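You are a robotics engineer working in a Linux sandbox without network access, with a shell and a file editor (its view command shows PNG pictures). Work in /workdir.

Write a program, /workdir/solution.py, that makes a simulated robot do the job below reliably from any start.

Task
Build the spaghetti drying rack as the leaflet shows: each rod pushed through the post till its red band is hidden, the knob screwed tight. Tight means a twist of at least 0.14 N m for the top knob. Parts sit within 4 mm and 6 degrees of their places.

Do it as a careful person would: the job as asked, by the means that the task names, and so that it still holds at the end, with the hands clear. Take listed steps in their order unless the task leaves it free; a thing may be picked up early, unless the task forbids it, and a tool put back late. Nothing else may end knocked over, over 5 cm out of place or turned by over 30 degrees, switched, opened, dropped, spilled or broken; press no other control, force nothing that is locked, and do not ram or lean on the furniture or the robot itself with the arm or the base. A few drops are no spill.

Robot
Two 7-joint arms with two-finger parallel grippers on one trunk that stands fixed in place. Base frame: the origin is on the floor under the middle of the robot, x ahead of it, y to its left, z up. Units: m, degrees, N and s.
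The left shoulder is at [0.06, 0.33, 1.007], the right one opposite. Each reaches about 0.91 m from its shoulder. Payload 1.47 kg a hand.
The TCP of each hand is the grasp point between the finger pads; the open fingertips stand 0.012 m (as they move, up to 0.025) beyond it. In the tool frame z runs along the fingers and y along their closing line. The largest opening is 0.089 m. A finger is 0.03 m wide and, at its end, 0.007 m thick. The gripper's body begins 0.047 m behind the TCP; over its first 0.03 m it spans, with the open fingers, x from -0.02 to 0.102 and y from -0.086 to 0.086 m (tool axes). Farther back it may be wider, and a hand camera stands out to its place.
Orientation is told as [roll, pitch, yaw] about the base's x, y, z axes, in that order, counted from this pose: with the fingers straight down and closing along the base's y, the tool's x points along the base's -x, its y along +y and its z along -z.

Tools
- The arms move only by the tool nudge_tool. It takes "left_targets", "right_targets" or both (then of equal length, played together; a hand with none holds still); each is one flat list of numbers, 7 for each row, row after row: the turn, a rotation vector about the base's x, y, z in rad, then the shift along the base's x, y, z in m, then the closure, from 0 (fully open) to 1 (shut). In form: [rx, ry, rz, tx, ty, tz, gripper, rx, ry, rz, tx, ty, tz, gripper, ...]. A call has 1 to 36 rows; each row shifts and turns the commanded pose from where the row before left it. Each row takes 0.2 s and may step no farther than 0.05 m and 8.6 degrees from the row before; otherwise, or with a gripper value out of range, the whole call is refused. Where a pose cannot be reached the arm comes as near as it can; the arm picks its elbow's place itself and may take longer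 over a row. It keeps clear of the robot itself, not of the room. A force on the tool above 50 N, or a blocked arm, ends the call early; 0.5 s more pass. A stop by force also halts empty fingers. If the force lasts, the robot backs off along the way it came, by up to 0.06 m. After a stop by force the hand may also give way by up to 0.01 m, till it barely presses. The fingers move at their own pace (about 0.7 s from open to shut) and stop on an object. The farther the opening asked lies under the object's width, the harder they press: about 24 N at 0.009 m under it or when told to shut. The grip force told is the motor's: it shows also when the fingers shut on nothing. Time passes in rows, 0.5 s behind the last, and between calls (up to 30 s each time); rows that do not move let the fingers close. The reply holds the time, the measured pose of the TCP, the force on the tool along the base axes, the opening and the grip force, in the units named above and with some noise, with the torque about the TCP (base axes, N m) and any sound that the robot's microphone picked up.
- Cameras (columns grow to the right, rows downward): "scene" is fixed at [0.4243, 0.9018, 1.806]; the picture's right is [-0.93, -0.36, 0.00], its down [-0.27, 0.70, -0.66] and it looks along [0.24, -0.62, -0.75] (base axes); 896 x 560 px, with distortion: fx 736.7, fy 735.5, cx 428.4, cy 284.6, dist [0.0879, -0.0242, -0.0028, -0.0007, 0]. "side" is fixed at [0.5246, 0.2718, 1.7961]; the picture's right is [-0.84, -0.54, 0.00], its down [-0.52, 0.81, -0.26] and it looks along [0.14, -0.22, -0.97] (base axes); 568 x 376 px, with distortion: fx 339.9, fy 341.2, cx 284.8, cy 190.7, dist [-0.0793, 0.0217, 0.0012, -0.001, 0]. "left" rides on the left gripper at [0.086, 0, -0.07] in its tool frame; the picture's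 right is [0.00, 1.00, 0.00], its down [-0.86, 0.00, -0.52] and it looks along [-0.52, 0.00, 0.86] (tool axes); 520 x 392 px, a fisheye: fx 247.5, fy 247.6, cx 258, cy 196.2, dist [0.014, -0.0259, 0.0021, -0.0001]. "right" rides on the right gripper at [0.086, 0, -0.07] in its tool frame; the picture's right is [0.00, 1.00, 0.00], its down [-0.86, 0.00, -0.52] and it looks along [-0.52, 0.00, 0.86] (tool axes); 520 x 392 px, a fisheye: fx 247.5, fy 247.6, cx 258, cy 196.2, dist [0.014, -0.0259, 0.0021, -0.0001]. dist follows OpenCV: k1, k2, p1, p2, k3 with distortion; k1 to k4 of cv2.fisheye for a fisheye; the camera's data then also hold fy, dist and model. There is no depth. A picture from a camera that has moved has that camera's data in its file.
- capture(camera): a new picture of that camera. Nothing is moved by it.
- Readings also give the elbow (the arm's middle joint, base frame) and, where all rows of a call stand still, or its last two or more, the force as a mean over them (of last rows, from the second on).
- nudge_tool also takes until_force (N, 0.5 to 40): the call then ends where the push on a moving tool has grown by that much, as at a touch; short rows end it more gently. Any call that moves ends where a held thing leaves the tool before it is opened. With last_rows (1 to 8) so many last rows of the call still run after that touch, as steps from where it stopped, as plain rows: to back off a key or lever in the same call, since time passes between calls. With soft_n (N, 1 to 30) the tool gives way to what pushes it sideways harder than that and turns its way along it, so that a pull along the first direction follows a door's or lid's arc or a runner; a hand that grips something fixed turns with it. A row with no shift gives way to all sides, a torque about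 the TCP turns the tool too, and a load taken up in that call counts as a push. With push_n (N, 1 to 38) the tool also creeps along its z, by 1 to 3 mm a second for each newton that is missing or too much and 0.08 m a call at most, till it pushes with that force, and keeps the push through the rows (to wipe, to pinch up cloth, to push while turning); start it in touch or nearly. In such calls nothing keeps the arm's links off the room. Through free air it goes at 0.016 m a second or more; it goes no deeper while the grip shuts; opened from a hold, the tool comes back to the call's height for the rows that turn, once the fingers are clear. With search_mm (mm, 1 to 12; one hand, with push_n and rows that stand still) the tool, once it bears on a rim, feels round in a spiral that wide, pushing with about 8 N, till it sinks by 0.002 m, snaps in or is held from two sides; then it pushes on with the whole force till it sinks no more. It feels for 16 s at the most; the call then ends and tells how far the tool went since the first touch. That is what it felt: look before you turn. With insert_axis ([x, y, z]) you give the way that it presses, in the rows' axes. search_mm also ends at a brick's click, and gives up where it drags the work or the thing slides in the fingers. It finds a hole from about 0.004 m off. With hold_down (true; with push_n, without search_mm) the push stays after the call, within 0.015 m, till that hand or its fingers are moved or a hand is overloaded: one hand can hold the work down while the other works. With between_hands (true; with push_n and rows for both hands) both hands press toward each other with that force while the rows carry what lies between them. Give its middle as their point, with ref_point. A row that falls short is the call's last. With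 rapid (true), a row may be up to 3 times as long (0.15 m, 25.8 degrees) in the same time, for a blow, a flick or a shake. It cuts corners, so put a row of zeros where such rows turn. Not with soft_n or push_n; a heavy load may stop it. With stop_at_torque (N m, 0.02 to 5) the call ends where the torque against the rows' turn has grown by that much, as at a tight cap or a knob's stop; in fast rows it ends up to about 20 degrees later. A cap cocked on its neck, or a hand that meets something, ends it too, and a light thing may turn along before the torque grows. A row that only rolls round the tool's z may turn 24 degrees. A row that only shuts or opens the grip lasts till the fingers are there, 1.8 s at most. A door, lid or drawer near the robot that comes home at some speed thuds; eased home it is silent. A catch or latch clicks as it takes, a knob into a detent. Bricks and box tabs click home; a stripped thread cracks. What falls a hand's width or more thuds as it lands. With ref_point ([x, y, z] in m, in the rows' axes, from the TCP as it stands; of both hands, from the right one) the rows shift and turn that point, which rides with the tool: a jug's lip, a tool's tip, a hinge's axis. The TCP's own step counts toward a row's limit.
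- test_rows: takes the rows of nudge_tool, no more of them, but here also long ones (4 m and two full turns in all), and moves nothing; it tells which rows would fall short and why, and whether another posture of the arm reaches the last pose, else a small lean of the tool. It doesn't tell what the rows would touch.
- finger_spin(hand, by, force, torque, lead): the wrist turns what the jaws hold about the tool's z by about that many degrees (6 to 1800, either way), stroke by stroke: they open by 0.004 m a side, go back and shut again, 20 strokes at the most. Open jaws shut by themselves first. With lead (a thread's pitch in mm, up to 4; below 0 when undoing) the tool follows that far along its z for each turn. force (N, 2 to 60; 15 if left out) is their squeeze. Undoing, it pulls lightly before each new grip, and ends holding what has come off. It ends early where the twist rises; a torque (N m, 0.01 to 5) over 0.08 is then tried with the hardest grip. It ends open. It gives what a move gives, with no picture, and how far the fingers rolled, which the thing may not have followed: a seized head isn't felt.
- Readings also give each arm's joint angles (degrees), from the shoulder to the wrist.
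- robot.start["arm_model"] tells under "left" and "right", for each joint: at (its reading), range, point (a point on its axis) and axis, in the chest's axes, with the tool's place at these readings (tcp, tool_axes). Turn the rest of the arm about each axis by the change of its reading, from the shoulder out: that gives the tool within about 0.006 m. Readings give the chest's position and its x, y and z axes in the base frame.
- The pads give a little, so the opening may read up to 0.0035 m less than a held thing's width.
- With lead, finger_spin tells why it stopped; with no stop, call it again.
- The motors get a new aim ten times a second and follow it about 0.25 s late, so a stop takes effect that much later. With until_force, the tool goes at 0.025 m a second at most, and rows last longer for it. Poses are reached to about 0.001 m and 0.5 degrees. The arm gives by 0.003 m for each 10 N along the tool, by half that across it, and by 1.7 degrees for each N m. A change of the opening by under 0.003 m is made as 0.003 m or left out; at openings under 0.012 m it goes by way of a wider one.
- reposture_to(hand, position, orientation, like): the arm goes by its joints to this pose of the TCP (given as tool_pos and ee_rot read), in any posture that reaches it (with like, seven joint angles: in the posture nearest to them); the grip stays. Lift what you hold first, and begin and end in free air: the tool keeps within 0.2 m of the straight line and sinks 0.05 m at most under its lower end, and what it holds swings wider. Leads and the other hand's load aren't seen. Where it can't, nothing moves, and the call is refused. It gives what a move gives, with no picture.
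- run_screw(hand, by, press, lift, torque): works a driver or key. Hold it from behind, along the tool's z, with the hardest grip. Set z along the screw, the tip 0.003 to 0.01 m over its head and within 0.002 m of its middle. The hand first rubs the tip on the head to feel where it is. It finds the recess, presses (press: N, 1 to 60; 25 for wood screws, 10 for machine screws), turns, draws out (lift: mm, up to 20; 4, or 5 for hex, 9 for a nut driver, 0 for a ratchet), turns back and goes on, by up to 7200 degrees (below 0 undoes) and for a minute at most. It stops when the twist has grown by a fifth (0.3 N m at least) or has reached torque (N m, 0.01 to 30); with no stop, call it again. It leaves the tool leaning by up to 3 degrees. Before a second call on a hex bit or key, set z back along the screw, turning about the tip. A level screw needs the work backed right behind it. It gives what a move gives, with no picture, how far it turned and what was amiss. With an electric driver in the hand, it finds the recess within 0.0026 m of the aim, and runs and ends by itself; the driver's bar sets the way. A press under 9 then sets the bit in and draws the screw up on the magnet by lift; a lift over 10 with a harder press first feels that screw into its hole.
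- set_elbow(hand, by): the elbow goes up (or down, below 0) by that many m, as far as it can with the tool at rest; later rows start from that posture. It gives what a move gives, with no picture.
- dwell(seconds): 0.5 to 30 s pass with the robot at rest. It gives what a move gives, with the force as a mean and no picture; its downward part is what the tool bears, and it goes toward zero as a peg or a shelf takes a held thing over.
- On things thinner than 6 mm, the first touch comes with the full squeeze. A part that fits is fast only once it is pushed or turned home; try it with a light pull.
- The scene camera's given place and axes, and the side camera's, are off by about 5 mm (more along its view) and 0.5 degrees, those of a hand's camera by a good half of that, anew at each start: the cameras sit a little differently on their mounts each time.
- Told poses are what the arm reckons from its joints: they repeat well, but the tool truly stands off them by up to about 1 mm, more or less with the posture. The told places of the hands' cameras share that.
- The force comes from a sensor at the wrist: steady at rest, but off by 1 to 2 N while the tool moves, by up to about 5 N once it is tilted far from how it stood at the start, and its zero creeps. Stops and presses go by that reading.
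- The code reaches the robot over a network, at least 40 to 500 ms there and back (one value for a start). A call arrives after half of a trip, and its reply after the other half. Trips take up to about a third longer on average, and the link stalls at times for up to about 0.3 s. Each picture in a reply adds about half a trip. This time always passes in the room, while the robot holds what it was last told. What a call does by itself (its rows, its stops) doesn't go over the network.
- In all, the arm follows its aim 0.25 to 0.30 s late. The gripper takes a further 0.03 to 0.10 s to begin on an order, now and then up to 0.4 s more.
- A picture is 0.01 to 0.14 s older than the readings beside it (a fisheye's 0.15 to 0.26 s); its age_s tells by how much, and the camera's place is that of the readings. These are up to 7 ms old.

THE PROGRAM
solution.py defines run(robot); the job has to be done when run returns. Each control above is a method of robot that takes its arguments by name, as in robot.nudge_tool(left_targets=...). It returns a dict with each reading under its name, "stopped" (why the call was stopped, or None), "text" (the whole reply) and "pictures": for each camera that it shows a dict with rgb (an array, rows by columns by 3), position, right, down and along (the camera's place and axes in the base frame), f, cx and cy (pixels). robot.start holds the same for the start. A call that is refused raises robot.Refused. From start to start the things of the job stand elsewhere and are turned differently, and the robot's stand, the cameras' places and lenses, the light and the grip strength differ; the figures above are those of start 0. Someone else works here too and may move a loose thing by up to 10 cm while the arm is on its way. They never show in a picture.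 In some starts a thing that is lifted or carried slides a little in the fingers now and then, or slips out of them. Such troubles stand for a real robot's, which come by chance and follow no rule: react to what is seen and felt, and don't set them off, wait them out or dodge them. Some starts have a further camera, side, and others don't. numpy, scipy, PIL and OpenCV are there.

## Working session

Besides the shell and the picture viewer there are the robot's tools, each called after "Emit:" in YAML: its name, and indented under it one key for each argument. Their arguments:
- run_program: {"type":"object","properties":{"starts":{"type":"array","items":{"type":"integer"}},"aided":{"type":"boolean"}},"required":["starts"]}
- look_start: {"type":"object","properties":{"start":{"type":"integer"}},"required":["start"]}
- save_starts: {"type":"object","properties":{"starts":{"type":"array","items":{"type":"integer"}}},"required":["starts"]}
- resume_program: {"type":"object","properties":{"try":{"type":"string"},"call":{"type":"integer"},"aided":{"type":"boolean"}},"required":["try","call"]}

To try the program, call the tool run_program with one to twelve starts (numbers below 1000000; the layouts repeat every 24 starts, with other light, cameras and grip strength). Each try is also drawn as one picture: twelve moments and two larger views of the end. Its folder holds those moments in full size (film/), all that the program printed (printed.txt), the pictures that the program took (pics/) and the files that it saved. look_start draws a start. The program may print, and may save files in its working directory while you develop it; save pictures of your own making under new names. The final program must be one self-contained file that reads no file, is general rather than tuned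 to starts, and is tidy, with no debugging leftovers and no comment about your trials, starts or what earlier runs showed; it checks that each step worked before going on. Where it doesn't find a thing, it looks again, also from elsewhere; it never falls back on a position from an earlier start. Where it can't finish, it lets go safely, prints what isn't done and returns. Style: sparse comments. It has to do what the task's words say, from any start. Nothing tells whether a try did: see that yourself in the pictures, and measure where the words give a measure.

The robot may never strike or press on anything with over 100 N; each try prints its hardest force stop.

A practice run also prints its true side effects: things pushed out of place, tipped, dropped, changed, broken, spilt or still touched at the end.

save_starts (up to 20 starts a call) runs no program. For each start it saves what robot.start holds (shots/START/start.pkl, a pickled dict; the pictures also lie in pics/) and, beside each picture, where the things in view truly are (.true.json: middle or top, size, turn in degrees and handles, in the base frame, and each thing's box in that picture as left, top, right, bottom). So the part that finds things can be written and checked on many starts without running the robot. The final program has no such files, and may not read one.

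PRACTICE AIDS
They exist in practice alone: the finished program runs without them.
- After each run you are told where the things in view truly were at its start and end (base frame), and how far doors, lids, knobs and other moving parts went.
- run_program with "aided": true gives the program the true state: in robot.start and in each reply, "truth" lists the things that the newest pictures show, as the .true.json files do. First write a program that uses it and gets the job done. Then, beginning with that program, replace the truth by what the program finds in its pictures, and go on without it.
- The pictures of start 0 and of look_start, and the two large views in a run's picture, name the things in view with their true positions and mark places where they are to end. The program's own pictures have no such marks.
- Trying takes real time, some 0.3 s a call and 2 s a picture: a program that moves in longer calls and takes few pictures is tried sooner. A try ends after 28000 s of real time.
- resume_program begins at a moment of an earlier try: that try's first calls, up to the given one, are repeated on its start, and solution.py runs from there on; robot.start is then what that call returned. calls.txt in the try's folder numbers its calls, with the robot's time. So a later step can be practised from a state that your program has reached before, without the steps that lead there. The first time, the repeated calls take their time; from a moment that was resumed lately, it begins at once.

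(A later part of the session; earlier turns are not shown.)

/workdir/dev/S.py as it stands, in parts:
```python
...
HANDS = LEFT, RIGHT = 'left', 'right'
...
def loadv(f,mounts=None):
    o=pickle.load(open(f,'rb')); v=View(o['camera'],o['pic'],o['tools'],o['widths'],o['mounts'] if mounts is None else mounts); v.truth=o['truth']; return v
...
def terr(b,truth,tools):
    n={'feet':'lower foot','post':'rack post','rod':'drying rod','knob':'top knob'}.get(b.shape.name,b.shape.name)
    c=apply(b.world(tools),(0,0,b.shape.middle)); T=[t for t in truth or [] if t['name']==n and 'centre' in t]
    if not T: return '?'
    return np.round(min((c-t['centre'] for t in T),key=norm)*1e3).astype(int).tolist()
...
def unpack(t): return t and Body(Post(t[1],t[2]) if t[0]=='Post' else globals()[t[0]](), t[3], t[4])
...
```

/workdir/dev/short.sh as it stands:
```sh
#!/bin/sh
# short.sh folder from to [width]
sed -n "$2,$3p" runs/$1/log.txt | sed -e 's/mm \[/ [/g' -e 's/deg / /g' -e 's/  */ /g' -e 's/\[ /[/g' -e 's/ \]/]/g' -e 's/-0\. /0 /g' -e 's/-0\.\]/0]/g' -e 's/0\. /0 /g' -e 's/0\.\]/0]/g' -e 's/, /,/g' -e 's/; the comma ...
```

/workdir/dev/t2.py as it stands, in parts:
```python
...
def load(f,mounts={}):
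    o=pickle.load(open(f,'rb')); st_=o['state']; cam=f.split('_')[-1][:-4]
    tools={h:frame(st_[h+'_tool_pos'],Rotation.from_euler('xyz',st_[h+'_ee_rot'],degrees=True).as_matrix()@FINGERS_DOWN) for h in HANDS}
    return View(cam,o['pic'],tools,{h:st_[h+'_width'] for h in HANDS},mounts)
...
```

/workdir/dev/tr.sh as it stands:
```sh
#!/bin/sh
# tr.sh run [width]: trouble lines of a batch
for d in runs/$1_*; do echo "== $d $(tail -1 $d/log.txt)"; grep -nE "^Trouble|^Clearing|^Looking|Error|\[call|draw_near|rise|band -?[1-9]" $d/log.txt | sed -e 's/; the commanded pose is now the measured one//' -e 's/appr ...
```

Emit:
run_program:
  starts: [96,103,104,113,114,116,98,99,105,110,117,119]
  aided: true

```text
start 96: the program ran to its end; ended at 1315 s after 734 calls; force stops 0; side effects: none; picture: runs/027_start96/film.png
truly, at the start (base frame, m): lower foot middle [0.714, 0.094, 0.754], turned -84.0 degrees; upper foot middle [0.732, 0.325, 0.762], turned 0.0 degrees; rack post middle [0.701, 0.421, 0.766], turned -90.0 degrees; drying rod middle [0.671, -0.12, 0.766], turned 13.0 degrees; drying rod middle [0.677, -0.148, 0.766], turned 13.0 degrees; drying rod middle [0.684, -0.176, 0.766], turned 13.0 degrees; drying rod middle [0.69, -0.205, 0.766], turned 13.0 degrees; drying rod middle [0.697, -0.234, 0.766], turned 13.0 degrees; drying rod middle [0.703, -0.261, 0.766], turned 13.0 degrees; drying rod middle [0.71, -0.289, 0.766], turned 13.0 degrees; drying rod middle [0.716, -0.319, 0.766], turned 13.0 degrees; drying rod middle [0.723, -0.346, 0.766], turned 13.0 degrees; top knob middle [0.542, 0.214, 0.758], turned 117.0 degrees
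truly, at the end (base frame, m): lower foot middle [0.608, 0.121, 0.754], turned 179.0 degrees; upper foot middle [0.608, 0.121, 0.754], turned 88.0 degrees; rack post middle [0.608, 0.121, 0.903], turned -1.0 degrees; drying rod middle [0.608, 0.121, 0.866], turned -81.0 degrees; drying rod middle [0.608, 0.122, 0.887], turned -61.0 degrees; drying rod middle [0.608, 0.122, 0.908], turned -41.0 degrees; drying rod middle [0.608, 0.121, 0.929], turned -21.0 degrees; drying rod middle [0.61, 0.121, 0.95], turned -1.0 degrees; drying rod middle [0.609, 0.121, 0.971], turned 18.0 degrees; drying rod middle [0.609, 0.122, 0.992], turned 39.0 degrees; drying rod middle [0.608, 0.121, 1.013], turned 60.0 degrees; drying rod middle [0.608, 0.121, 1.034], turned 79.0 degrees; top knob middle [0.608, 0.121, 1.072], turned 48.0 degrees; rod board middle [0.696, -0.233, 0.753], turned -77.0 degrees; post board middle [0.7, 0.369, 0.751], turned -90.0 degrees
The rack is built and the knob is tight.

start 103: the program ran to its end; ended at 1552 s after 809 calls; force stops 0; side effects: none; picture: runs/027_start103/film.png
truly, at the start (base frame, m): lower foot middle [0.708, 0.097, 0.754], turned -71.0 degrees; upper foot middle [0.732, 0.325, 0.762], turned 0.0 degrees; rack post middle [0.701, 0.421, 0.766], turned -90.0 degrees; drying rod middle [0.669, -0.147, 0.766], turned 18.0 degrees; drying rod middle [0.678, -0.174, 0.766], turned 18.0 degrees; drying rod middle [0.687, -0.202, 0.766], turned 18.0 degrees; drying rod middle [0.696, -0.23, 0.766], turned 18.0 degrees; drying rod middle [0.705, -0.259, 0.766], turned 18.0 degrees; drying rod middle [0.713, -0.285, 0.766], turned 18.0 degrees; drying rod middle [0.722, -0.313, 0.766], turned 18.0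 degrees; drying rod middle [0.731, -0.342, 0.766], turned 18.0 degrees; drying rod middle [0.739, -0.368, 0.766], turned 18.0 degrees; top knob middle [0.544, 0.208, 0.758], turned 51.0 degrees; tumbler middle [0.416, -0.764, 0.674], turned 180.0 degrees
truly, at the end (base frame, m): lower foot middle [0.603, 0.154, 0.754], turned 179.0 degrees; upper foot middle [0.603, 0.154, 0.754], turned 89.0 degrees; rack post middle [0.603, 0.154, 0.903], turned 0.0 degrees; drying rod middle [0.603, 0.155, 0.866], turned -81.0 degrees; drying rod middle [0.603, 0.155, 0.887], turned -61.0 degrees; drying rod middle [0.602, 0.155, 0.908], turned -40.0 degrees; drying rod middle [0.602, 0.155, 0.929], turned -20.0 degrees; drying rod middle [0.604, 0.154, 0.95], turned 0.0 degrees; drying rod middle [0.605, 0.155, 0.971], turned 19.0 degrees; drying rod middle [0.604, 0.155, 0.992], turned 39.0 degrees; drying rod middle [0.603, 0.154, 1.013], turned 60.0 degrees; drying rod middle [0.603, 0.154, 1.034], turned 80.0 degrees; top knob middle [0.603, 0.154, 1.072], turned 157.0 degrees; rod board middle [0.704, -0.26, 0.753], turned -72.0 degrees; post board middle [0.701, 0.377, 0.751], turned -92.0 degrees
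The rack is built and the knob is tight.

start 104: the program ran to its end; ended at 1303 s after 777 calls; force stops 0; side effects: none; picture: runs/027_start104/film.png
truly, at the start (base frame, m): lower foot middle [0.766, 0.075, 0.754], turned -89.0 degrees; upper foot middle [0.782, 0.275, 0.762], turned 0.0 degrees; rack post middle [0.751, 0.371, 0.766], turned -90.0 degrees; drying rod middle [0.748, -0.166, 0.766], turned -13.0 degrees; drying rod middle [0.742, -0.194, 0.766], turned -13.0 degrees; drying rod middle [0.735, -0.223, 0.766], turned -13.0 degrees; drying rod middle [0.728, -0.251, 0.766], turned -13.0 degrees; drying rod middle [0.721, -0.28, 0.766], turned -13.0 degrees; drying rod middle [0.715, -0.307, 0.766], turned -13.0 degrees; drying rod middle [0.708, -0.335, 0.766], turned -13.0 degrees; drying rod middle [0.701, -0.365, 0.766], turned -13.0 degrees; drying rod middle [0.695, -0.392, 0.766], turned -13.0 degrees; top knob middle [0.607, 0.165, 0.758], turned -42.0 degrees; tumbler middle [0.466, -0.814, 0.674], turned 180.0 degrees
truly, at the end (base frame, m): lower foot middle [0.605, 0.085, 0.754], turned -179.0 degrees; upper foot middle [0.605, 0.085, 0.754], turned 91.0 degrees; rack post middle [0.605, 0.085, 0.903], turned 2.0 degrees; drying rod middle [0.605, 0.085, 0.866], turned -80.0 degrees; drying rod middle [0.605, 0.085, 0.887], turned -60.0 degrees; drying rod middle [0.607, 0.084, 0.908], turned -40.0 degrees; drying rod middle [0.606, 0.085, 0.929], turned -19.0 degrees; drying rod middle [0.606, 0.085, 0.95], turned 1.0 degrees; drying rod middle [0.605, 0.085, 0.971], turned 20.0 degrees; drying rod middle [0.606, 0.085, 0.992], turned 40.0 degrees; drying rod middle [0.605, 0.085, 1.013],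 turned 61.0 degrees; drying rod middle [0.605, 0.085, 1.034], turned 80.0 degrees; top knob middle [0.605, 0.085, 1.072], turned -133.0 degrees; rod board middle [0.72, -0.281, 0.753], turned -103.0 degrees; post board middle [0.75, 0.32, 0.751], turned -90.0 degrees
The rack is built and the knob is tight.

start 113: the program ran to its end; ended at 1343 s after 737 calls; force stops 0; side effects: none; picture: runs/027_start113/film.png
truly, at the start (base frame, m): lower foot middle [0.715, 0.098, 0.754], turned -79.0 degrees; upper foot middle [0.717, 0.326, 0.762], turned -5.0 degrees; rack post middle [0.694, 0.425, 0.766], turned -95.0 degrees; drying rod middle [0.738, -0.114, 0.766], turned -5.0 degrees; drying rod middle [0.736, -0.143, 0.766], turned -5.0 degrees; drying rod middle [0.733, -0.172, 0.766], turned -5.0 degrees; drying rod middle [0.731, -0.201, 0.766], turned -5.0 degrees; drying rod middle [0.728, -0.231, 0.766], turned -5.0 degrees; drying rod middle [0.726, -0.259, 0.766], turned -5.0 degrees; drying rod middle [0.723, -0.288, 0.766], turned -5.0 degrees; drying rod middle [0.72, -0.318, 0.766], turned -5.0 degrees; drying rod middle [0.718, -0.346, 0.766], turned -5.0 degrees; top knob middle [0.522, 0.231, 0.758], turned 113.0 degrees; tumbler middle [0.416, -0.764, 0.674], turned 180.0 degrees; post board middle [0.689, 0.374, 0.751], turned -95.0 degrees
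truly, at the end (base frame, m): lower foot middle [0.591, 0.129, 0.754], turned 178.0 degrees; upper foot middle [0.591, 0.129, 0.754], turned 88.0 degrees; rack post middle [0.591, 0.129, 0.903], turned -1.0 degrees; drying rod middle [0.591, 0.129, 0.866], turned -83.0 degrees; drying rod middle [0.591, 0.13, 0.887], turned -63.0 degrees; drying rod middle [0.591, 0.129, 0.908], turned -43.0 degrees; drying rod middle [0.591, 0.129, 0.929], turned -22.0 degrees; drying rod middle [0.591, 0.129, 0.95], turned -3.0 degrees; drying rod middle [0.592, 0.13, 0.971], turned 17.0 degrees; drying rod middle [0.591, 0.129, 0.992], turned 37.0 degrees; drying rod middle [0.591, 0.129, 1.013], turned 57.0 degrees; drying rod middle [0.591, 0.129, 1.034], turned 78.0 degrees; top knob middle [0.591, 0.129, 1.072], turned 64.0 degrees; post board middle [0.687, 0.369, 0.751], turned -93.0 degrees; rod board middle [0.727, -0.227, 0.753], turned -96.0 degrees
truly, parts that move: brown carton back bottom flap turns from 90 (shut) to 0 (open) degrees: 0 at the start, 0 to 0 on the way, 0 at the end
The rack is built and the knob is tight.

start 114: the program ran to its end; ended at 1804 s after 1030 calls; force stops 0; side effects: none; picture: runs/027_start114/film.png
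truly, at the start (base frame, m): lower foot middle [0.719, 0.084, 0.754], turned -106.0 degrees; upper foot middle [0.732, 0.325, 0.762], turned 0.0 degrees; rack post middle [0.701, 0.421, 0.766], turned -90.0 degrees; drying rod middle [0.7, -0.123, 0.766], turned 3.0 degrees; drying rod middle [0.702, -0.152, 0.766], turned 3.0 degrees; drying rod middle [0.704, -0.181, 0.766], turned 3.0 degrees; drying rod middle [0.705, -0.21, 0.766], turned 3.0 degrees; drying rod middle [0.707, -0.24, 0.766], turned 3.0 degrees; drying rod middle [0.709, -0.268, 0.766], turned 3.0 degrees; drying rod middle [0.711, -0.297, 0.766], turned 3.0 degrees; drying rod middle [0.712, -0.327, 0.766], turned 3.0 degrees; drying rod middle [0.714, -0.355, 0.766], turned 3.0 degrees; top knob middle [0.821, 0.224, 0.757], turned 150.0 degrees; tumbler middle [0.416, -0.764, 0.674], turned 180.0 degrees
truly, at the end (base frame, m): lower foot middle [0.609, 0.138, 0.754], turned -1.0 degrees; upper foot middle [0.609, 0.138, 0.754], turned 88.0 degrees; rack post middle [0.609, 0.138, 0.903], turned 0.0 degrees; drying rod middle [0.609, 0.138, 0.866], turned -81.0 degrees; drying rod middle [0.609, 0.137, 0.887], turned -61.0 degrees; drying rod middle [0.609, 0.137, 0.908], turned -41.0 degrees; drying rod middle [0.61, 0.137, 0.929], turned -21.0 degrees; drying rod middle [0.609, 0.137, 0.95], turned -1.0 degrees; drying rod middle [0.61, 0.138, 0.971], turned 19.0 degrees; drying rod middle [0.609, 0.138, 0.992], turned 39.0 degrees; drying rod middle [0.609, 0.138, 1.013], turned 60.0 degrees; drying rod middle [0.609, 0.138, 1.034], turned 79.0 degrees; top knob middle [0.609, 0.138, 1.072], turned -154.0 degrees; post board middle [0.699, 0.366, 0.751], turned -89.0 degrees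; rod board middle [0.704, -0.236, 0.753], turned -87.0 degrees
The rack is built and the knob is tight.

start 116: the program ran to its end; ended at 1277 s after 662 calls; force stops 0; side effects: none; picture: runs/027_start116/film.png
truly, at the start (base frame, m): lower foot middle [0.739, 0.092, 0.754], turned -88.0 degrees; upper foot middle [0.732, 0.325, 0.762], turned 0.0 degrees; rack post middle [0.701, 0.421, 0.766], turned -90.0 degrees; drying rod middle [0.669, -0.135, 0.766], turned 10.0 degrees; drying rod middle [0.674, -0.164, 0.766], turned 10.0 degrees; drying rod middle [0.679, -0.192, 0.766], turned 10.0 degrees; drying rod middle [0.684, -0.221, 0.766], turned 10.0 degrees; drying rod middle [0.69, -0.251, 0.766], turned 10.0 degrees; drying rod middle [0.694, -0.278, 0.766], turned 10.0 degrees; drying rod middle [0.7, -0.306, 0.766], turned 10.0 degrees; drying rod middle [0.705, -0.336, 0.766], turned 10.0 degrees; drying rod middle [0.71, -0.363, 0.766], turned 10.0 degrees; top knob middle [0.546, 0.208, 0.758], turned 14.0 degrees; rod board middle [0.689, -0.25, 0.753], turned -80.0 degrees; post board middle [0.7, 0.37, 0.751], turned -90.0 degrees
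truly, at the end (base frame, m): lower foot middle [0.604, 0.111, 0.754], turned -176.0 degrees; upper foot middle [0.604, 0.111, 0.754], turned 93.0 degrees; rack post middle [0.604, 0.111, 0.903], turned 5.0 degrees; drying rod middle [0.604, 0.111, 0.866], turned -73.0 degrees; drying rod middle [0.604, 0.111, 0.887], turned -53.0 degrees; drying rod middle [0.604, 0.111, 0.908], turned -33.0 degrees; drying rod middle [0.605, 0.111, 0.929], turned -13.0 degrees; drying rod middle [0.605, 0.111, 0.95], turned 6.0 degrees; drying rod middle [0.604, 0.111, 0.971], turned 26.0 degrees; drying rod middle [0.604, 0.112, 0.992], turned 46.0 degrees; drying rod middle [0.604, 0.112, 1.013], turned 66.0 degrees; drying rod middle [0.604, 0.111, 1.034], turned 85.0 degrees; top knob middle [0.604, 0.111, 1.072], turned 173.0 degrees; rod board middle [0.688, -0.25, 0.753], turned -80.0 degrees; post board middle [0.7, 0.37, 0.751], turned -90.0 degrees
The rack is built and the knob is tight.

start 98: the program ran to its end; ended at 1248 s after 890 calls; force stops 0; side effects: none; picture: runs/027_start98/film.png
truly, at the start (base frame, m): lower foot middle [0.719, 0.102, 0.754], turned -101.0 degrees; upper foot middle [0.722, 0.329, 0.762], turned 1.0 degrees; rack post middle [0.689, 0.425, 0.766], turned -89.0 degrees; drying rod middle [0.721, -0.115, 0.766], turned -18.0 degrees; drying rod middle [0.712, -0.143, 0.766], turned -18.0 degrees; drying rod middle [0.704, -0.17, 0.766], turned -18.0 degrees; drying rod middle [0.695, -0.198, 0.766], turned -18.0 degrees; drying rod middle [0.686, -0.227, 0.766], turned -18.0 degrees; drying rod middle [0.677, -0.253, 0.766], turned -18.0 degrees; drying rod middle [0.668, -0.281, 0.766], turned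 -18.0 degrees; drying rod middle [0.659, -0.31, 0.766], turned -18.0 degrees; drying rod middle [0.651, -0.336, 0.766], turned -18.0 degrees; top knob middle [0.547, 0.326, 0.766], turned -179.0 degrees; post board middle [0.689, 0.373, 0.751], turned -89.0 degrees
truly, at the end (base frame, m): lower foot middle [0.595, 0.105, 0.754], turned -136.0 degrees; upper foot middle [0.722, 0.327, 0.762], turned 1.0 degrees; rack post middle [0.689, 0.425, 0.766], turned -89.0 degrees; drying rod middle [0.721, -0.115, 0.766], turned -18.0 degrees; drying rod middle [0.712, -0.143, 0.766], turned -18.0 degrees; drying rod middle [0.704, -0.17, 0.766], turned -18.0 degrees; drying rod middle [0.695, -0.198, 0.766], turned -18.0 degrees; drying rod middle [0.686, -0.227, 0.766], turned -18.0 degrees; drying rod middle [0.677, -0.253, 0.766], turned -18.0 degrees; drying rod middle [0.668, -0.281, 0.766], turned -18.0 degrees; drying rod middle [0.659, -0.31, 0.766], turned -18.0 degrees; drying rod middle [0.651, -0.336, 0.766], turned -18.0 degrees; top knob middle [0.547, 0.326, 0.766], turned -179.0 degrees; post board middle [0.69, 0.373, 0.751], turned -89.0 degrees; rod board middle [0.686, -0.226, 0.753], turned -108.0 degrees
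truly, parts that move: brown carton back bottom flap turns from 90 (shut) to 0 (open) degrees: 0 at the start, 0 to 0 on the way, 0 at the end; brown carton left bottom flap turns from 90 (shut) to 0 (open) degrees: 0 at the start, 0 to 0 on the way, 0 at the end
Not done: the upper foot and what follows it.

start 99: the program ran to its end; ended at 527 s after 1925 calls; force stops 0; side effects: none; picture: runs/027_start99/film.png
truly, at the start (base frame, m): lower foot middle [0.735, 0.121, 0.754], turned -75.0 degrees; upper foot middle [0.726, 0.328, 0.762], turned 3.0 degrees; rack post middle [0.69, 0.423, 0.766], turned -87.0 degrees; drying rod middle [0.742, -0.136, 0.766], turned -11.0 degrees; drying rod middle [0.737, -0.165, 0.766], turned -11.0 degrees; drying rod middle [0.732, -0.193, 0.766], turned -11.0 degrees; drying rod middle [0.726, -0.222, 0.766], turned -11.0 degrees; drying rod middle [0.721, -0.252, 0.766], turned -11.0 degrees; drying rod middle [0.715, -0.279, 0.766], turned -11.0 degrees; drying rod middle [0.71, -0.307, 0.766], turned -11.0 degrees; drying rod middle [0.705, -0.337, 0.766], turned -11.0 degrees; drying rod middle [0.699, -0.364, 0.766], turned -11.0 degrees; top knob middle [0.524, 0.339, 0.766], turned 123.0 degrees; rod board middle [0.721, -0.251, 0.753], turned -101.0 degrees; post board middle [0.692, 0.372, 0.751], turned -87.0 degrees
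truly, at the end (base frame, m): lower foot middle [0.735, 0.121, 0.754], turned -75.0 degrees; upper foot middle [0.726, 0.328, 0.762], turned 3.0 degrees; rack post middle [0.69, 0.423, 0.766], turned -87.0 degrees; drying rod middle [0.742, -0.136, 0.766], turned -11.0 degrees; drying rod middle [0.737, -0.165, 0.766], turned -11.0 degrees; drying rod middle [0.732, -0.193, 0.766], turned -11.0 degrees; drying rod middle [0.726, -0.222, 0.766], turned -11.0 degrees; drying rod middle [0.721, -0.252, 0.766], turned -11.0 degrees; drying rod middle [0.715, -0.279, 0.766], turned -11.0 degrees; drying rod middle [0.71, -0.307, 0.766], turned -11.0 degrees; drying rod middle [0.705, -0.337, 0.766], turned -11.0 degrees; drying rod middle [0.699, -0.364, 0.766], turned -11.0 degrees; top knob middle [0.524, 0.339, 0.766], turned 123.0 degrees; post board middle [0.692, 0.372, 0.751], turned -87.0 degrees; rod board middle [0.721, -0.251, 0.753], turned -101.0 degrees
Not done: the lower foot and what follows it.

start 105: the program ran to its end; ended at 1312 s after 722 calls; force stops 0; side effects: none; picture: runs/027_start105/film.png
truly, at the start (base frame, m): lower foot middle [0.733, 0.104, 0.754], turned -107.0 degrees; upper foot middle [0.732, 0.325, 0.762], turned 0.0 degrees; rack post middle [0.701, 0.421, 0.766], turned -90.0 degrees; drying rod middle [0.654, -0.099, 0.766], turned 0.0 degrees; drying rod middle [0.654, -0.128, 0.766], turned 0.0 degrees; drying rod middle [0.654, -0.157, 0.766], turned 0.0 degrees; drying rod middle [0.655, -0.186, 0.766], turned 0.0 degrees; drying rod middle [0.655, -0.217, 0.766], turned 0.0 degrees; drying rod middle [0.655, -0.244, 0.766], turned 0.0 degrees; drying rod middle [0.655, -0.273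, 0.766], turned 0.0 degrees; drying rod middle [0.655, -0.304, 0.766], turned 0.0 degrees; drying rod middle [0.656, -0.331, 0.766], turned 0.0 degrees; top knob middle [0.531, 0.334, 0.766], turned -174.0 degrees; rod board middle [0.655, -0.216, 0.753], turned -90.0 degrees
truly, at the end (base frame, m): lower foot middle [0.604, 0.128, 0.754], turned 0.0 degrees; upper foot middle [0.604, 0.128, 0.754], turned 90.0 degrees; rack post middle [0.604, 0.128, 0.903], turned 1.0 degrees; drying rod middle [0.604, 0.128, 0.866], turned -79.0 degrees; drying rod middle [0.604, 0.128, 0.887], turned -59.0 degrees; drying rod middle [0.603, 0.128, 0.908], turned -39.0 degrees; drying rod middle [0.603, 0.128, 0.929], turned -19.0 degrees; drying rod middle [0.603, 0.128, 0.95], turned 1.0 degrees; drying rod middle [0.604, 0.128, 0.971], turned 21.0 degrees; drying rod middle [0.604, 0.128, 0.992], turned 41.0 degrees; drying rod middle [0.604, 0.128, 1.013], turned 61.0 degrees; drying rod middle [0.603, 0.126, 1.034], turned 81.0 degrees; top knob middle [0.604, 0.128, 1.072], turned -170.0 degrees; rod board middle [0.652, -0.212, 0.753], turned -90.0 degrees; post board middle [0.7, 0.37, 0.751], turned -90.0 degrees
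The rack is built and the knob is tight.

start 110: the program ran to its end; ended at 1678 s after 983 calls; force stops 0; side effects: none; picture: runs/027_start110/film.png
truly, at the start (base frame, m): lower foot middle [0.713, 0.05, 0.754], turned -101.0 degrees; upper foot middle [0.722, 0.273, 0.762], turned 1.0 degrees; rack post middle [0.688, 0.368, 0.766], turned -89.0 degrees; drying rod middle [0.686, -0.176, 0.766], turned -5.0 degrees; drying rod middle [0.683, -0.205, 0.766], turned -5.0 degrees; drying rod middle [0.681, -0.234, 0.766], turned -5.0 degrees; drying rod middle [0.678, -0.263, 0.766], turned -5.0 degrees; drying rod middle [0.675, -0.293, 0.766], turned -5.0 degrees; drying rod middle [0.673, -0.32, 0.766], turned -5.0 degrees; drying rod middle [0.671, -0.349, 0.766], turned -5.0 degrees; drying rod middle [0.668, -0.379, 0.766], turned -5.0 degrees; drying rod middle [0.666, -0.407, 0.766], turned -5.0 degrees; top knob middle [0.523, 0.254, 0.766], turned -136.0 degrees; tumbler middle [0.416, -0.814, 0.674], turned 180.0 degrees
truly, at the end (base frame, m): lower foot middle [0.593, 0.064, 0.754], turned -2.0 degrees; upper foot middle [0.592, 0.064, 0.754], turned 88.0 degrees; rack post middle [0.592, 0.064, 0.903], turned 0.0 degrees; drying rod middle [0.593, 0.064, 0.866], turned -82.0 degrees; drying rod middle [0.592, 0.064, 0.887], turned -62.0 degrees; drying rod middle [0.593, 0.064, 0.908], turned -42.0 degrees; drying rod middle [0.592, 0.064, 0.929], turned -22.0 degrees; drying rod middle [0.592, 0.064, 0.95], turned -2.0 degrees; drying rod middle [0.593, 0.064, 0.971], turned 19.0 degrees; drying rod middle [0.592, 0.064, 0.992], turned 41.0 degrees; drying rod middle [0.592, 0.064, 1.013], turned 60.0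 degrees; drying rod middle [0.66, -0.407, 0.766], turned -5.0 degrees; top knob middle [0.523, 0.254, 0.766], turned -136.0 degrees; rod board middle [0.674, -0.292, 0.753], turned -95.0 degrees; post board middle [0.689, 0.317, 0.751], turned -89.0 degrees
truly, parts that move: brown carton back bottom flap turns from 90 (shut) to 0 (open) degrees: 0 at the start, 0 to 0 on the way, 0 at the end
Not done: rod 9 and what follows it.

start 117: the program ran to its end; ended at 1561 s after 1057 calls; force stops 0; side effects: none; picture: runs/027_start117/film.png
truly, at the start (base frame, m): lower foot middle [0.73, 0.128, 0.754], turned -86.0 degrees; upper foot middle [0.752, 0.373, 0.762], turned 177.0 degrees; rack post middle [0.698, 0.467, 0.766], turned -91.0 degrees; drying rod middle [0.703, -0.095, 0.766], turned -3.0 degrees; drying rod middle [0.702, -0.124, 0.766], turned -3.0 degrees; drying rod middle [0.701, -0.153, 0.766], turned -3.0 degrees; drying rod middle [0.699, -0.182, 0.766], turned -3.0 degrees; drying rod middle [0.698, -0.212, 0.766], turned -3.0 degrees; drying rod middle [0.697, -0.24, 0.766], turned -3.0 degrees; drying rod middle [0.695, -0.269, 0.766], turned -3.0 degrees; drying rod middle [0.694, -0.299, 0.766], turned -3.0 degrees; drying rod middle [0.693, -0.326, 0.766], turned -3.0 degrees; top knob middle [0.556, 0.407, 0.766], turned -20.0 degrees; tumbler middle [0.416, -0.714, 0.674], turned 180.0 degrees; bread roll middle [0.586, -0.699, 0.658]; bread plate middle [0.586, -0.699, 0.638], turned 180.0 degrees
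truly, at the end (base frame, m): lower foot middle [0.613, 0.172, 0.754], turned 178.0 degrees; upper foot middle [0.613, 0.172, 0.754], turned -92.0 degrees; rack post middle [0.613, 0.171, 0.903], turned -1.0 degrees; drying rod middle [0.613, 0.171, 0.866], turned -82.0 degrees; drying rod middle [0.613, 0.171, 0.887], turned -62.0 degrees; drying rod middle [0.613, 0.171, 0.908], turned -41.0 degrees; drying rod middle [0.614, 0.171, 0.929], turned -20.0 degrees; drying rod middle [0.613, 0.171, 0.95], turned -1.0 degrees; drying rod middle [0.614, 0.171, 0.971], turned 19.0 degrees; drying rod middle [0.613, 0.171, 0.992], turned 38.0 degrees; drying rod middle [0.613, 0.171, 1.013], turned 58.0 degrees; drying rod middle [0.613, 0.172, 1.034], turned 78.0 degrees; top knob middle [0.613, 0.171, 1.072], turned -20.0 degrees; rod board middle [0.696, -0.208, 0.753], turned -94.0 degrees; post board middle [0.697, 0.415, 0.751], turned -91.0 degrees
The rack is built and the knob is tight.

start 119: the program ran to its end; ended at 1048 s after 614 calls; force stops 0; side effects: none; picture: runs/027_start119/film.png
truly, at the start (base frame, m): lower foot middle [0.715, 0.121, 0.754], turned -111.0 degrees; upper foot middle [0.732, 0.325, 0.762], turned 0.0 degrees; rack post middle [0.701, 0.421, 0.766], turned -90.0 degrees; drying rod middle [0.669, -0.117, 0.766], turned 5.0 degrees; drying rod middle [0.671, -0.146, 0.766], turned 5.0 degrees; drying rod middle [0.673, -0.175, 0.766], turned 5.0 degrees; drying rod middle [0.676, -0.204, 0.766], turned 5.0 degrees; drying rod middle [0.678, -0.234, 0.766], turned 5.0 degrees; drying rod middle [0.681, -0.262, 0.766], turned 5.0 degrees; drying rod middle [0.683, -0.29, 0.766], turned 5.0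 degrees; drying rod middle [0.686, -0.321, 0.766], turned 5.0 degrees; drying rod middle [0.688, -0.348, 0.766], turned 5.0 degrees; top knob middle [0.557, 0.325, 0.766], turned 180.0 degrees; post board middle [0.7, 0.37, 0.751], turned -90.0 degrees; tumbler middle [0.416, -0.764, 0.674], turned 180.0 degrees
truly, at the end (base frame, m): lower foot middle [0.597, 0.124, 0.754], turned 4.0 degrees; upper foot middle [0.597, 0.124, 0.754], turned 94.0 degrees; rack post middle [0.597, 0.124, 0.903], turned 5.0 degrees; drying rod middle [0.596, 0.126, 0.866], turned -74.0 degrees; drying rod middle [0.597, 0.123, 0.887], turned -53.0 degrees; drying rod middle [0.597, 0.124, 0.908], turned -34.0 degrees; drying rod middle [0.596, 0.124, 0.929], turned -14.0 degrees; drying rod middle [0.597, 0.124, 0.95], turned 6.0 degrees; drying rod middle [0.597, 0.124, 0.971], turned 25.0 degrees; drying rod middle [0.597, 0.124, 0.992], turned 46.0 degrees; drying rod middle [0.597, 0.124, 1.013], turned 65.0 degrees; drying rod middle [0.597, 0.125, 1.034], turned 84.0 degrees; top knob middle [0.597, 0.124, 1.072], turned -137.0 degrees; rod board middle [0.677, -0.233, 0.753], turned -85.0 degrees; post board middle [0.7, 0.37, 0.751], turned -90.0 degrees
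The rack is built and the knob is tight.
```

```bash
cd /workdir; sh dev/tr.sh 027 140 9 | grep -v finger_spin
```

```text
== runs/027_start103 real 3492
253:Trouble with rod 9: the rack is not where it was.
== runs/027_start104 real 2947
== runs/027_start105 real 2938
95:  [call 196 t382.3]  ['right hand out of reach, : row 9 (row 9: joint 5, 7 at its end ; short by 0.0 m and 3.0 degrees)'] [-117, 0, 136, 
96:Trouble with rod 3: the right hand did not arrive (out of reach).
110:Trouble with rod 3: the fingers met something above the rod.
== runs/027_start110 real 3343
78:  [call 179 t369.4] stopped in row 4 (right hand): the held thing left the tool 
79:Trouble with rod 2: the right hand did not arrive (stopped in row 4 (right hand): the held thing left the tool).
113:  [call 251 t513.5]  ['right hand out of reach, : row 9 (row 9: joint 5, 7 at its end ; short by 0.004 m and 6.0 degrees)'] [-133, 0, 14
114:Trouble with rod 3: the right hand did not arrive (out of reach).
151:  [call 328 t674.4]  ['right hand out of reach, : row 9 (row 9: joint 5 at its end ; short by 0.005 m and 6.0 degrees)'] [-113, 6, 121, 
152:Trouble with rod 4: the right hand did not arrive (out of reach).
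269:  [call 544 t1096.5] stopped in row 6 (right hand): the held thing left the tool 
270:Trouble with rod 9: the right hand did not arrive (stopped in row 6 (right hand): the held thing left the tool).
282:Trouble with rod 9: the fingers met something above the rod.
== runs/027_start113 real 2913
== runs/027_start114 real 3859
17:Trouble with the lower foot: the knob is not where it was.
93:  [call 223 t482.4]  ['right hand out of reach, : row 11 (row 11: joint 5, 7 at its end ; short by 0.004 m and 7.0 degrees)'] [-125, 0, 1
94:Trouble with rod 2: the right hand did not arrive (out of reach).
112:  [call 264 t575.8]  ['right hand out of reach, : row 11 (row 11: joint 5, 7 at its end ; short by 0.001 m and 6.0 degrees)'] [-123, 2, 
113:Trouble with rod 2: the right hand did not arrive (out of reach).
124:Trouble with rod 2: the rod is not where it was.
160:  [call 384 t859.1]  ['right hand out of reach, : row 12 (row 12: joint 5 at its end ; short by 0.002 m and 5.0 degrees)'] [-100, 9, 116
161:Trouble with rod 3: the right hand did not arrive (out of reach).
294:Trouble with rod 8: the rack is not where it was.
== runs/027_start116 real 3046
== runs/027_start117 real 3541
110:  [call 235 t452.7] stopped in row 5 (right hand): the held thing left the tool 
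111:Trouble with rod 4: the right hand did not arrive (stopped in row 5 (right hand): the held thing left the tool).
114:  band -100
164:  [call 336 t630.2]  ['right hand out of reach, : row 11 (row 11: joint 5, 7 at its end ; short by 0.006 m and 5.0 degrees)'] [-122, 2, 
165:Trouble with rod 6: the right hand did not arrive (out of reach).
170:  band -115
198:  [call 403 t759.9] stopped in row 16 (right hand): the held thing left the tool ['heard: thud']
199:Trouble with rod 7: the right hand did not arrive (stopped in row 16 (right hand): the held thing left the tool).
212:Trouble with rod 7: the fingers met something above the rod.
== runs/027_start119 real 2654
== runs/027_start96 real 3096
230:Trouble with rod 8: the rack is not where it was.
== runs/027_start98 real 2113
11:Trouble with the lower foot: the knob is not where it was.
59:Trouble with the upper foot: the upper foot does not go in.
75:Trouble with the upper foot: the rack is not where it was.
118:Trouble with the upper foot: the upper foot does not go in.
161:Trouble with the upper foot: the upper foot does not go in.
205:Trouble with the upper foot: the upper foot does not go in.
248:Trouble with the upper foot: the upper foot does not go in.
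291:Trouble with the upper foot: the upper foot does not go in.
== runs/027_start99 real 1530
4:  [call 9 t25.1]  ['left hand out of reach, : row 1 (row 1: the arm is stretched; short by 0.004 m and 0.0 degrees)'] [-167, -71, 118, 31,
10:Trouble with the lower foot: no free way for the left hand.
13:Trouble with the lower foot: no free way for the left hand.
14:  [call 40 t169.7]  ['left hand out of reach, : row 1 (row 1: joint 1, 6 at its end ; short by 0.005 m and 1.0 degrees)'] [-176, -70, 111
17:Trouble with the lower foot: no free way for the left hand.
18:  [call 59 t236.0]  ['left hand out of reach, : row 1 (row 1: joint 1, 6 at its end ; short by 0.003 m and 1.0 degrees)'] [-176, -70, 110
21:Trouble with the lower foot: no free way for the left hand.
24:Trouble with the lower foot: no free way for the left hand.
25:  [call 98 t366.7]  ['left hand out of reach, : row 1 (row 1: joint 1, 6 at its end ; short by 0.003 m and 1.0 degrees)'] [-174, -70, 110
```

```bash
cd /workdir; sh dev/short.sh 027_start99 1 22 200; echo; sh dev/short.sh 027_start98 12 48 200
```

```text
STEP finding the parts 0.0 call 0
 repose right True [77,-21,-61,122,-19,69,-154] [39,-49,-33,151,-41,34,22]
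 repose left True [105,-29,-76,115,-29,74,-139] [38,-51,-37,151,-42,35,18]
 [call 9 nudge_tool t25.1] ['left hand out of reach,approached as far as the arm can: row 1 (row 1: the arm is stretched; short by 0.004 m and 0.0 degrees)'] [-167,-71,118,31,-110,-87,111]
 knob_at 0.78 mid [0.524 0.34 0.764] axis [0.09 -0.06 0.99]
 knob_at 0.50 mid [0.713 -0.294 0.766] axis [-0.37 -0.92 0.09]
 knob_at 0.43 mid [0.742 -0.149 0.76] axis [-0.17 -0.92 -0.36]
STEP the lower foot 59.3 call 20
 site [0.596 0.108 0.7384] room 0.165
Trouble with the lower foot: no free way for the left hand.
 v12 survey [('low',0.89,[0,-1,-2]),('upp',0.92,[0,1,-2]),('pos',0.85,[-1,0,-1]),('kno',0.85,[1,0,-1])] rods 9
STEP the lower foot 123.4 call 28
Trouble with the lower foot: no free way for the left hand.
 [call 40 nudge_tool t169.7] ['left hand out of reach,approached as far as the arm can: row 1 (row 1: joint 1,6 at its end (1 is at the shoulder); short by 0.005 m and 1.0 degrees)'] [-176,-70,111,29,
 v19 survey [('low',0.88,[0,0,-2]),('upp',0.91,[0,1,-2]),('pos',0.84,[-1,0,-1]),('kno',0.79,[0,0,-2])] rods 9
STEP the lower foot 184.0 call 47
Trouble with the lower foot: no free way for the left hand.
 [call 59 nudge_tool t236.0] ['left hand out of reach,approached as far as the arm can: row 1 (row 1: joint 1,6 at its end (1 is at the shoulder); short by 0.003 m and 1.0 degrees)'] [-176,-70,110,29,
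 v26 survey [('low',0.91,[0,0,-1]),('upp',0.91,[0,1,-2]),('pos',0.85,[-1,1,-1]),('kno',0.77,[0,0,-2])] rods 9
STEP the lower foot 249.8 call 66
Trouble with the lower foot: no free way for the left hand.
 v33 survey [('low',0.9,[0,0,-1]),('upp',0.92,[0,1,-2]),('pos',0.85,[-1,1,-1]),('kno',0.76,[0,1,-2])] rods 9

 knob_at 0.70 mid [0.548 0.324 0.765] axis [0.02 -0.05 1.]
 knob_at 0.45 mid [0.683 -0.242 0.765] axis [0.23 0.97 -0.06]
 knob_at 0.47 mid [0.658 -0.328 0.758] axis [0.28 0.89 -0.35]
 v16 survey [('rod',0.8,[0,-1,0]),('rod',0.78,[0,-2,0]),('rod',0.77,[0,-1,0]),('rod',0.76,[0,-1,-1]),('low',0.85,[1,-1,-1]),('upp',0.77,[2,-2,-2]),('pos',0.69,[1,-1,-2]),('rod',0.2,[-6,-43,-5]),('kno'
STEP the lower foot 109.4 call 38
 v17 refit lower foot 0.95 [2.4 2.5 3.4] [-0.1 0.2 0.1] err [-1,2,2]
 v18 refit lower foot 0.89 [-0.3 0.7 0.1] [0 0 -0.3] err [-2,2,2]
 feel left 30 went 29.6 False F[-0.1 0.1 -0.5]
 v19 hold lower foot 0.96 moved [0.8 -3. 0.3] [-0.9 0.5 0.3] err [-2,2,2] w0.0459
 v20 hold lower foot 0.96 moved [0.1 0 -0.3] [-0.5 -0.1 0.1] err [-1,3,2] w0.0459
 feel left 14 went 5.7 True F[-0.2 0.1 -2.2]
STEP the upper foot 144.3 call 55
 v22 refit upper foot 0.97 [-0.6 3.3 3.6] [0 0.2 0.1] err [1,2,2]
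 v23 refit upper foot 0.97 [0.1 0.8 0.3] [-0.1 -0.1 0] err [2,3,2]
 feel left 30 went 30.1 False F[0 0 -0.3]
 v24 hold upper foot 0.93 moved [0.2 -3.6 -0.4] [-0.9 -0.1 -0.1] err [1,4,2] w0.0459
 v25 rack 0.93 [-2.7 -2.5 0.1] [0 0 -0.8] err [0,-1,3]; 
 v26 hold upper foot 0.94 moved [0.2 0.6 0.6] [0 -2.9 0.1] err [3,1,2] w0.0459
 v26 rack 0.81 [-0.7 0 0.2] [0 0 -0.4] err [0,-2,3]; 
 feel left 22 went 2.3 True F[0 0.2 -2.6]
 v27 hold upper foot 0.95 moved [0.1 -0.2 0.5] [-0.1 0.2 0] err [3,2,3] w0.0459
 v27 rack 0.97 [0.4 -0.2 0] [0 0 0.2] err [0,-2,3]; 
 feel left 22 went 2.6 True F[0 0.1 -2.3]
 v28 hold upper foot 0.95 moved [-0.3 0.3 -0.1] [0 0 0] err [3,2,3] w0.0459
 v28 rack 0.96 [-0.4 0.4 0] [0 0 -0.2] err [-1,-2,3]; 
 feel left 22 went 2.8 True F[-0.3 -0.1 -2.7]
 v29 hold upper foot 0.94 moved [0 0 0.1] [-0.1 0 0] err [4,2,2] w0.0459
 v29 rack 0.96 [0.2 -0.6 0] [0 0 0.1] err [0,-2,3]; 
 feel left 22 went 3.2 True F[0.2 -0.2 -2.5]
 v30 hold upper foot 0.95 moved [0.3 -0.1 0] [0 0 -0.1] err [3,2,2] w0.0459
 v30 rack 0.95 [0 -0.8 0] [0 0 0.1] err [0,-3,3]; 
 feel left 22 went 3.0 True F[0 -0.1 -2.8]
 v31 hold upper foot 0.94 moved [-0.3 -0.3 -0.4] [-0.1 0 0] err [4,2,2] w0.0459
 v31 rack 0.97 [0.2 0.5 0.2] [0 0 -0.1] err [0,-2,3]; 
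 feel left 22 went 1.9 True F[0.2 -0.3 -2.5]
 v32 hold upper foot 0.95 moved [0.1 0.3 0.1] [0 0.1 0] err [4,2,2] w0.0459
 v32 rack 0.96 [-0.3 0 0] [0 0 -0.1] err [0,-2,3]; 
```

```bash
cd /workdir; sh dev/short.sh 027_start98 1 11 220; cd dev; python3 - <<'E'
from S import *
import glob
for d in sorted(glob.glob('../runs/027_*')):
    f=sorted(glob.glob(d+'/s[0-9]*.pkl'),key=lambda f:int(f.split('/s')[-1][:-4]))[0]; S=pickle.load(open(f,'rb'))
    V=[loadv(g) for g in sorted(glob.glob(d+'/v0*.pkl'))[:9]]
    T=[t for v in V for t in v.truth]
    print(d[-8:],*[f"{h} {np.round(S['mounts'][h][:3]*1e3,1)} {np.round(np.degrees(S['mounts'][h][3:]),2)}" for h in HANDS],round(S['table'],4),[terr(unpack(b),T,None) for b in S['loose'] if b[0]!='Rod'], ''.join(v.camera[0] for v in V))
E
```

```text
STEP finding the parts 0.0 call 0
 repose right True [-53,-15,8,112,2,82,134] [39,-49,-33,151,-41,34,23]
 repose left True [37,-21,-16,128,-6,72,-155] [38,-51,-36,151,-41,35,18]
 repose right True [-138,42,157,117,-24,61,12] [-134,43,156,116,-26,62,14]
 knob_at 0.48 mid [0.547 0.328 0.764] axis [-0.01 0.01 1.]
 knob_at 0.51 mid [0.705 -0.183 0.756] axis [-0.24 -0.94 -0.23]
 knob_at 0.50 mid [0.657 -0.324 0.763] axis [-0.34 -0.92 0.18]
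STEP the lower foot 54.1 call 22
 site [0.59 0.114 0.7413] room 0.165
 knob_at 0.55 mid [0.697 -0.187 0.77] axis [-0.29 -0.96 0]
Trouble with the lower foot: the knob is not where it was.
start103 left [ 1.5 -0.9 -1.7] [ 0.22 -0.08 -0.07] right [-2.8 -1.2  0.4] [ 0.23 -0.14  0.07] 0.7391 [[-1, 0, -1], [-1, 0, -1], [-3, 0, -1], [-1, 0, 1]] lrslllrrr
start104 left [-0.1 -1.1 -1.5] [-0.36  0.27 -0.19] right [-1.1  3.5 -2.5] [ 0.3   0.38 -0.14] 0.7385 [[1, -1, -1], [0, 0, -1], [-2, 0, -1], [0, 0, 0]] lrslllrrr
start105 left [-0.6  0.2 -1. ] [-0.15 -0.11 -0.01] right [ 2.9  0.4 -3.9] [0.19 0.   0.19] 0.7398 [[1, 1, 0], [1, 1, 0], [-1, 1, 0], [1, 1, 0]] lrslllrrr
start110 left [-0.   0.1 -1.8] [-0.32  0.16  0.16] right [-1.9  0.4 -0.8] [0.12 0.11 0.26] 0.7379 [[-1, 0, -2], [0, 0, -2], [-2, 0, -1], [-1, -1, -1]] lrslllrrr
start113 left [-1.5  1.6  4.4] [ 0.03 -0.    0.  ] right [-0.4 -0.8  0.1] [-0.36  0.1   0.25] 0.7399 [[1, 0, 0], [0, 1, 0], [-1, 0, 0], [1, 1, 2]] lrslllrrr
start114 left [ 2.2 -0.2  4.1] [-0.18 -0.2   0.08] right [-2.3 -0.8 -5.7] [-0.15  0.26 -0.1 ] 0.74 [[1, 1, 0], [1, 0, 0], [-1, 0, 0], [2, 0, 1]] lrslllrrr
start116 left [ 1.7  1.9 -0.4] [-0.16  0.   -0.01] right [ 3.9 -0.1  2.9] [-0.17  0.25 -0.01] 0.7395 [[0, 0, -1], [0, 1, -1], [-2, 1, 0], [1, 0, 1]] lrslllrrr
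start117 left [-2.  -0.4 -2.3] [0.22 0.17 0.17] right [ 0.5  0.7 -0.3] [-0.01  0.16  0.24] 0.7388 [[1, 1, -1], [0, 0, -1], [-1, 0, -1], [1, 0, -1]] lrslllrrr
start119 left [-0.6  0.5 -4.9] [-0.14  0.08  0.02] right [-0.9 -0.9  1.7] [-0.29 -0.27  0.23] 0.739 [[0, 1, -1], [1, 0, -1], [-1, 0, 0], [1, 1, 0]] lrslllrrr
_start96 left [-3.6  0.3  2.9] [-0.57 -0.28  0.38] right [-3.  -4.1 -3.1] [-0.38  0.2   0.09] 0.7393 [[1, 0, -1], [1, 0, -1], [-1, 0, 0], [1, 0, 1]] lrslllrrr
_start98 left [-4.8 -0.9 -0.8] [-0.11  1.01  0.62] right [1.2 0.2 8.1] [-0.1  -0.12  0.32] 0.7413 [[-1, -4, 1], [1, 0, 1], [0, 0, 2], [157, -509, -11]] lrslllrrr
_start99 left [ 5.3  3.3 -1.6] [ 0.09 -0.01  0.01] right [ 0.9 -1.2  1.5] [-0.27  0.27 -0.  ] 0.7384 [[0, 0, -2], [0, 1, -2], [-2, 0, -1], [0, 1, -2]] lrslllrrr
```

```bash
cd /workdir; sh dev/short.sh 027_start110 262 320 190; grep -h "out of reach" runs/027_start1{05,10,14,17}/log.txt | grep call | sed 's/.*row [0-9]*: //' | cut -c1-140
```

```text
 repose right True [-97,-28,52,80,-126,-84,138] [-128,45,153,116,-32,64,18]
STEP rod 9 1078.6 call 533
 v152 rack 0.81 [-0.1 0.2 0] [0 0 0] err [0,0,-2]; 0.88 [0.2 0 -0.1] [0 0 -0.1] err [-1,0,-3]; tilt 0.3
 spin -19 lift 0.0 -> -14; hand 69
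 v153 refit rod 0.97 [0.1 0 -0.6] [-0.1 0.2 0] err [-1,0,-1]
 v154 refit rod 0.97 [-0.1 0.2 0] [0.1 0 0] err [-1,0,0]
 feel right 30 went 27.3 True F[0.5 -1.4 0.4]
 [call 544 nudge_tool t1096.5] stopped in row 6 (right hand): the held thing left the tool 
Trouble with rod 9: the right hand did not arrive (stopped in row 6 (right hand): the held thing left the tool).
 feel left 60 went 59.9 False F[0.5 0 -1.2]
 v157 rack 0.85 [0.1 -0.5 -0.3] [0 0 -0.3] err [0,0,-2]; 0.83 [-1.5 -1.4 0.5] [-0.2 0.2 -1.] err [0,1,-2]; tilt 0.6
 band 0
 v159 survey [('fee',0.85,[0,0,-2]),('pos',0.83,[0,1,-2]),('kno',0.87,[0,0,-2])] rods 1
STEP rod 9 1127.6 call 559
 v160 rack 0.99 [-0.3 0.8 0] [0 0 0.1] err [0,-1,-2]; 0.81 [0.1 0.3 -0.1] [0 0 0.2] err [0,1,-3]; tilt 0.6
 v161 rack 0.98 [-0.1 -0.4 0] [0 0 0.1] err [0,0,-2]; 0.82 [0.4 0.5 -0.1] [0.1 -0.1 0.6] err [0,1,-3]; tilt 0.4
 v162 refit rod 0.96 [0.2 0.1 -0.4] [-0.1 0 0] err [-1,0,-1]
 v163 refit rod 0.96 [-0.2 0.5 -0.3] [0.1 0 0] err [-1,0,0]
 feel right 30 went 24.8 True F[0.9 -1.3 0.9]
 feel right 5 went 0.4 True F[0.5 -1.2 0.8]
Trouble with rod 9: the fingers met something above the rod.
 feel left 60 went 59.2 False F[-0.1 0 -1.3]
 v166 rack 0.89 [0.5 -0.3 -0.2] [0 0 -0.3] err [0,0,-2]; 0.83 [-0.1 -0.6 0.3] [-0.2 0 -0.6] err [0,1,-2]; tilt 0.6
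 band 0
 v172 survey [('fee',0.89,[0,0,-2]),('pos',0.83,[0,1,-2]),('kno',0.82,[0,0,-1])] rods 1
STEP rod 9 1213.7 call 598
 v173 rack 0.98 [0 1. 0] [0 0 0.1] err [0,-1,-2]; 0.84 [0.1 0.3 -0.4] [0.1 0 0.1] err [0,1,-3]; tilt 0.5
 v174 rack 0.91 [0 -0.4 0] [0 0 0.1] err [0,0,-2]; 0.81 [0.5 0.4 -0.5] [0.1 0 0.3] err [0,1,-3]; tilt 0.4
 v175 refit rod 0.96 [0.4 0.7 -0.4] [0 -0.1 0] err [-1,0,0]
 v176 refit rod 0.97 [-0.1 -0.1 -0.3] [0 0 0] err [-1,0,0]
 feel right 30 went 26.0 True F[0 -0.8 0.5]
 feel right 4 went 0.3 True F[0.2 -1.3 0.7]
Trouble with rod 9: the fingers met something above the rod.
 feel left 60 went 59.7 False F[0.2 0.1 -1.2]
 v179 rack 0.95 [0.3 -0.2 -0.1] [0 0 -0.2] err [-1,0,-2]; 0.87 [1. 1.4 0.6] [0.3 -0.2 0.5] err [-1,0,-3]; tilt 0.2
 band 0
 v185 survey [('fee',0.95,[-1,0,-2]),('pos',0.87,[-1,0,-3]),('kno',0.84,[-1,-1,-1])] rods 1
STEP rod 9 1303.3 call 638
 v186 rack 0.97 [-0.4 0.7 0] [0 0 0.2] err [0,-1,-2]; 0.92 [-0.4 0.2 -0.6] [0 0.1 -0.3] err [0,0,-3]; tilt 0.2
 v187 rack 0.93 [-0.1 -0.7 0] [0 0 0.1] err [0,0,-2]; 0.87 [-0.3 0 0.1] [0.1 0.1 -0.1] err [0,0,-3]; tilt 0.1
 v188 rack 0.84 [1. -0.1 0] [0 0 -0.9] err [0,0,-2]; 0.79 [0.2 0 0] [0 -0.1 0.3] err [0,0,-4]; tilt 0.1
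 spin -13 lift 0.0 -> -12; hand 84
 v189 rack 0.92 [0.1 0 0] [0 0 0] err [0,0,-2]; 0.78 [-0.1 0.1 0] [0 0 0.6] err [0,0,-4]; tilt 0.1
 spin 8 lift 0.0 -> 7; hand 92
 v190 refit rod 0.96 [0.2 0.2 -0.5] [-0.1 -0.1 0] err [0,0,0]
 v191 refit rod 0.97 [0.1 -0.1 0] [0.1 0 0] err [0,0,-1]
 feel right 30 went 24.0 True F[0.5 -1.2 1.]
 feel right 6 went 0.2 True F[-0.1 -1. 1.]
Trouble with rod 9: the fingers met something above the rod.
 feel left 60 went 59.4 False F[0.1 0.1 -1.2]
 v194 rack 0.93 [0.9 -0.4 -0.1] [0 0 -0.2] err [-1,1,-2]; 0.89 [0.6 1. 0.6] [0.1 0 0.6] err [-1,0,-3]; tilt 0.1
 band 0
 v200 survey [('fee',0.93,[-1,1,-2]),('pos',0.89,[-1,0,-3]),('kno',0.81,[-1,-1,-2])] rods 1
STEP rod 9 1398.0 call 681
 v201 rack 0.91 [-0.6 0.5 0] [0 0 0.2] err [0,0,-2]; 0.86 [0.3 0.2 -0.5] [0 -0.1 0] err [-1,0,-3]; tilt 0.2
 v202 rack 0.89 [0.1 -0.3 0] [0 0 -0.1] err [0,0,-2]; 0.80 [-0.1 -0.1 -0.1] [0 0 -0.2] err [-1,0,-3]; tilt 0.2
 v203 refit rod 0.96 [0.3 0 -0.1] [-0.1 0 0] err [0,0,0]
 v204 refit rod 0.97 [-0.1 -0.1 -0.3] [0 0 0] err [0,0,0]
 feel right 30 went 24.5 True F[0.4 -1.3 1.1]
joint 5, 7 at its end (1 is at the shoulder); short by 0.0 m and 3.0 degrees)'] [-117, 0, 136, 133, -174, 11, 175]
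joint 5, 7 at its end (1 is at the shoulder); short by 0.004 m and 6.0 degrees)'] [-133, 0, 144, 134, -175, 12, 175]
joint 5 at its end (1 is at the shoulder); short by 0.005 m and 6.0 degrees)'] [-113, 6, 121, 133, -175, 8, 170]
joint 5, 7 at its end (1 is at the shoulder); short by 0.004 m and 7.0 degrees)'] [-125, 0, 145, 137, -173, 16, 175]
joint 5, 7 at its end (1 is at the shoulder); short by 0.001 m and 6.0 degrees)'] [-123, 2, 143, 138, -174, 14, 174]
joint 5 at its end (1 is at the shoulder); short by 0.002 m and 5.0 degrees)'] [-100, 9, 116, 138, -175, 12, 166]
joint 5, 7 at its end (1 is at the shoulder); short by 0.006 m and 5.0 degrees)'] [-122, 2, 133, 123, -173, 0, 172]
```

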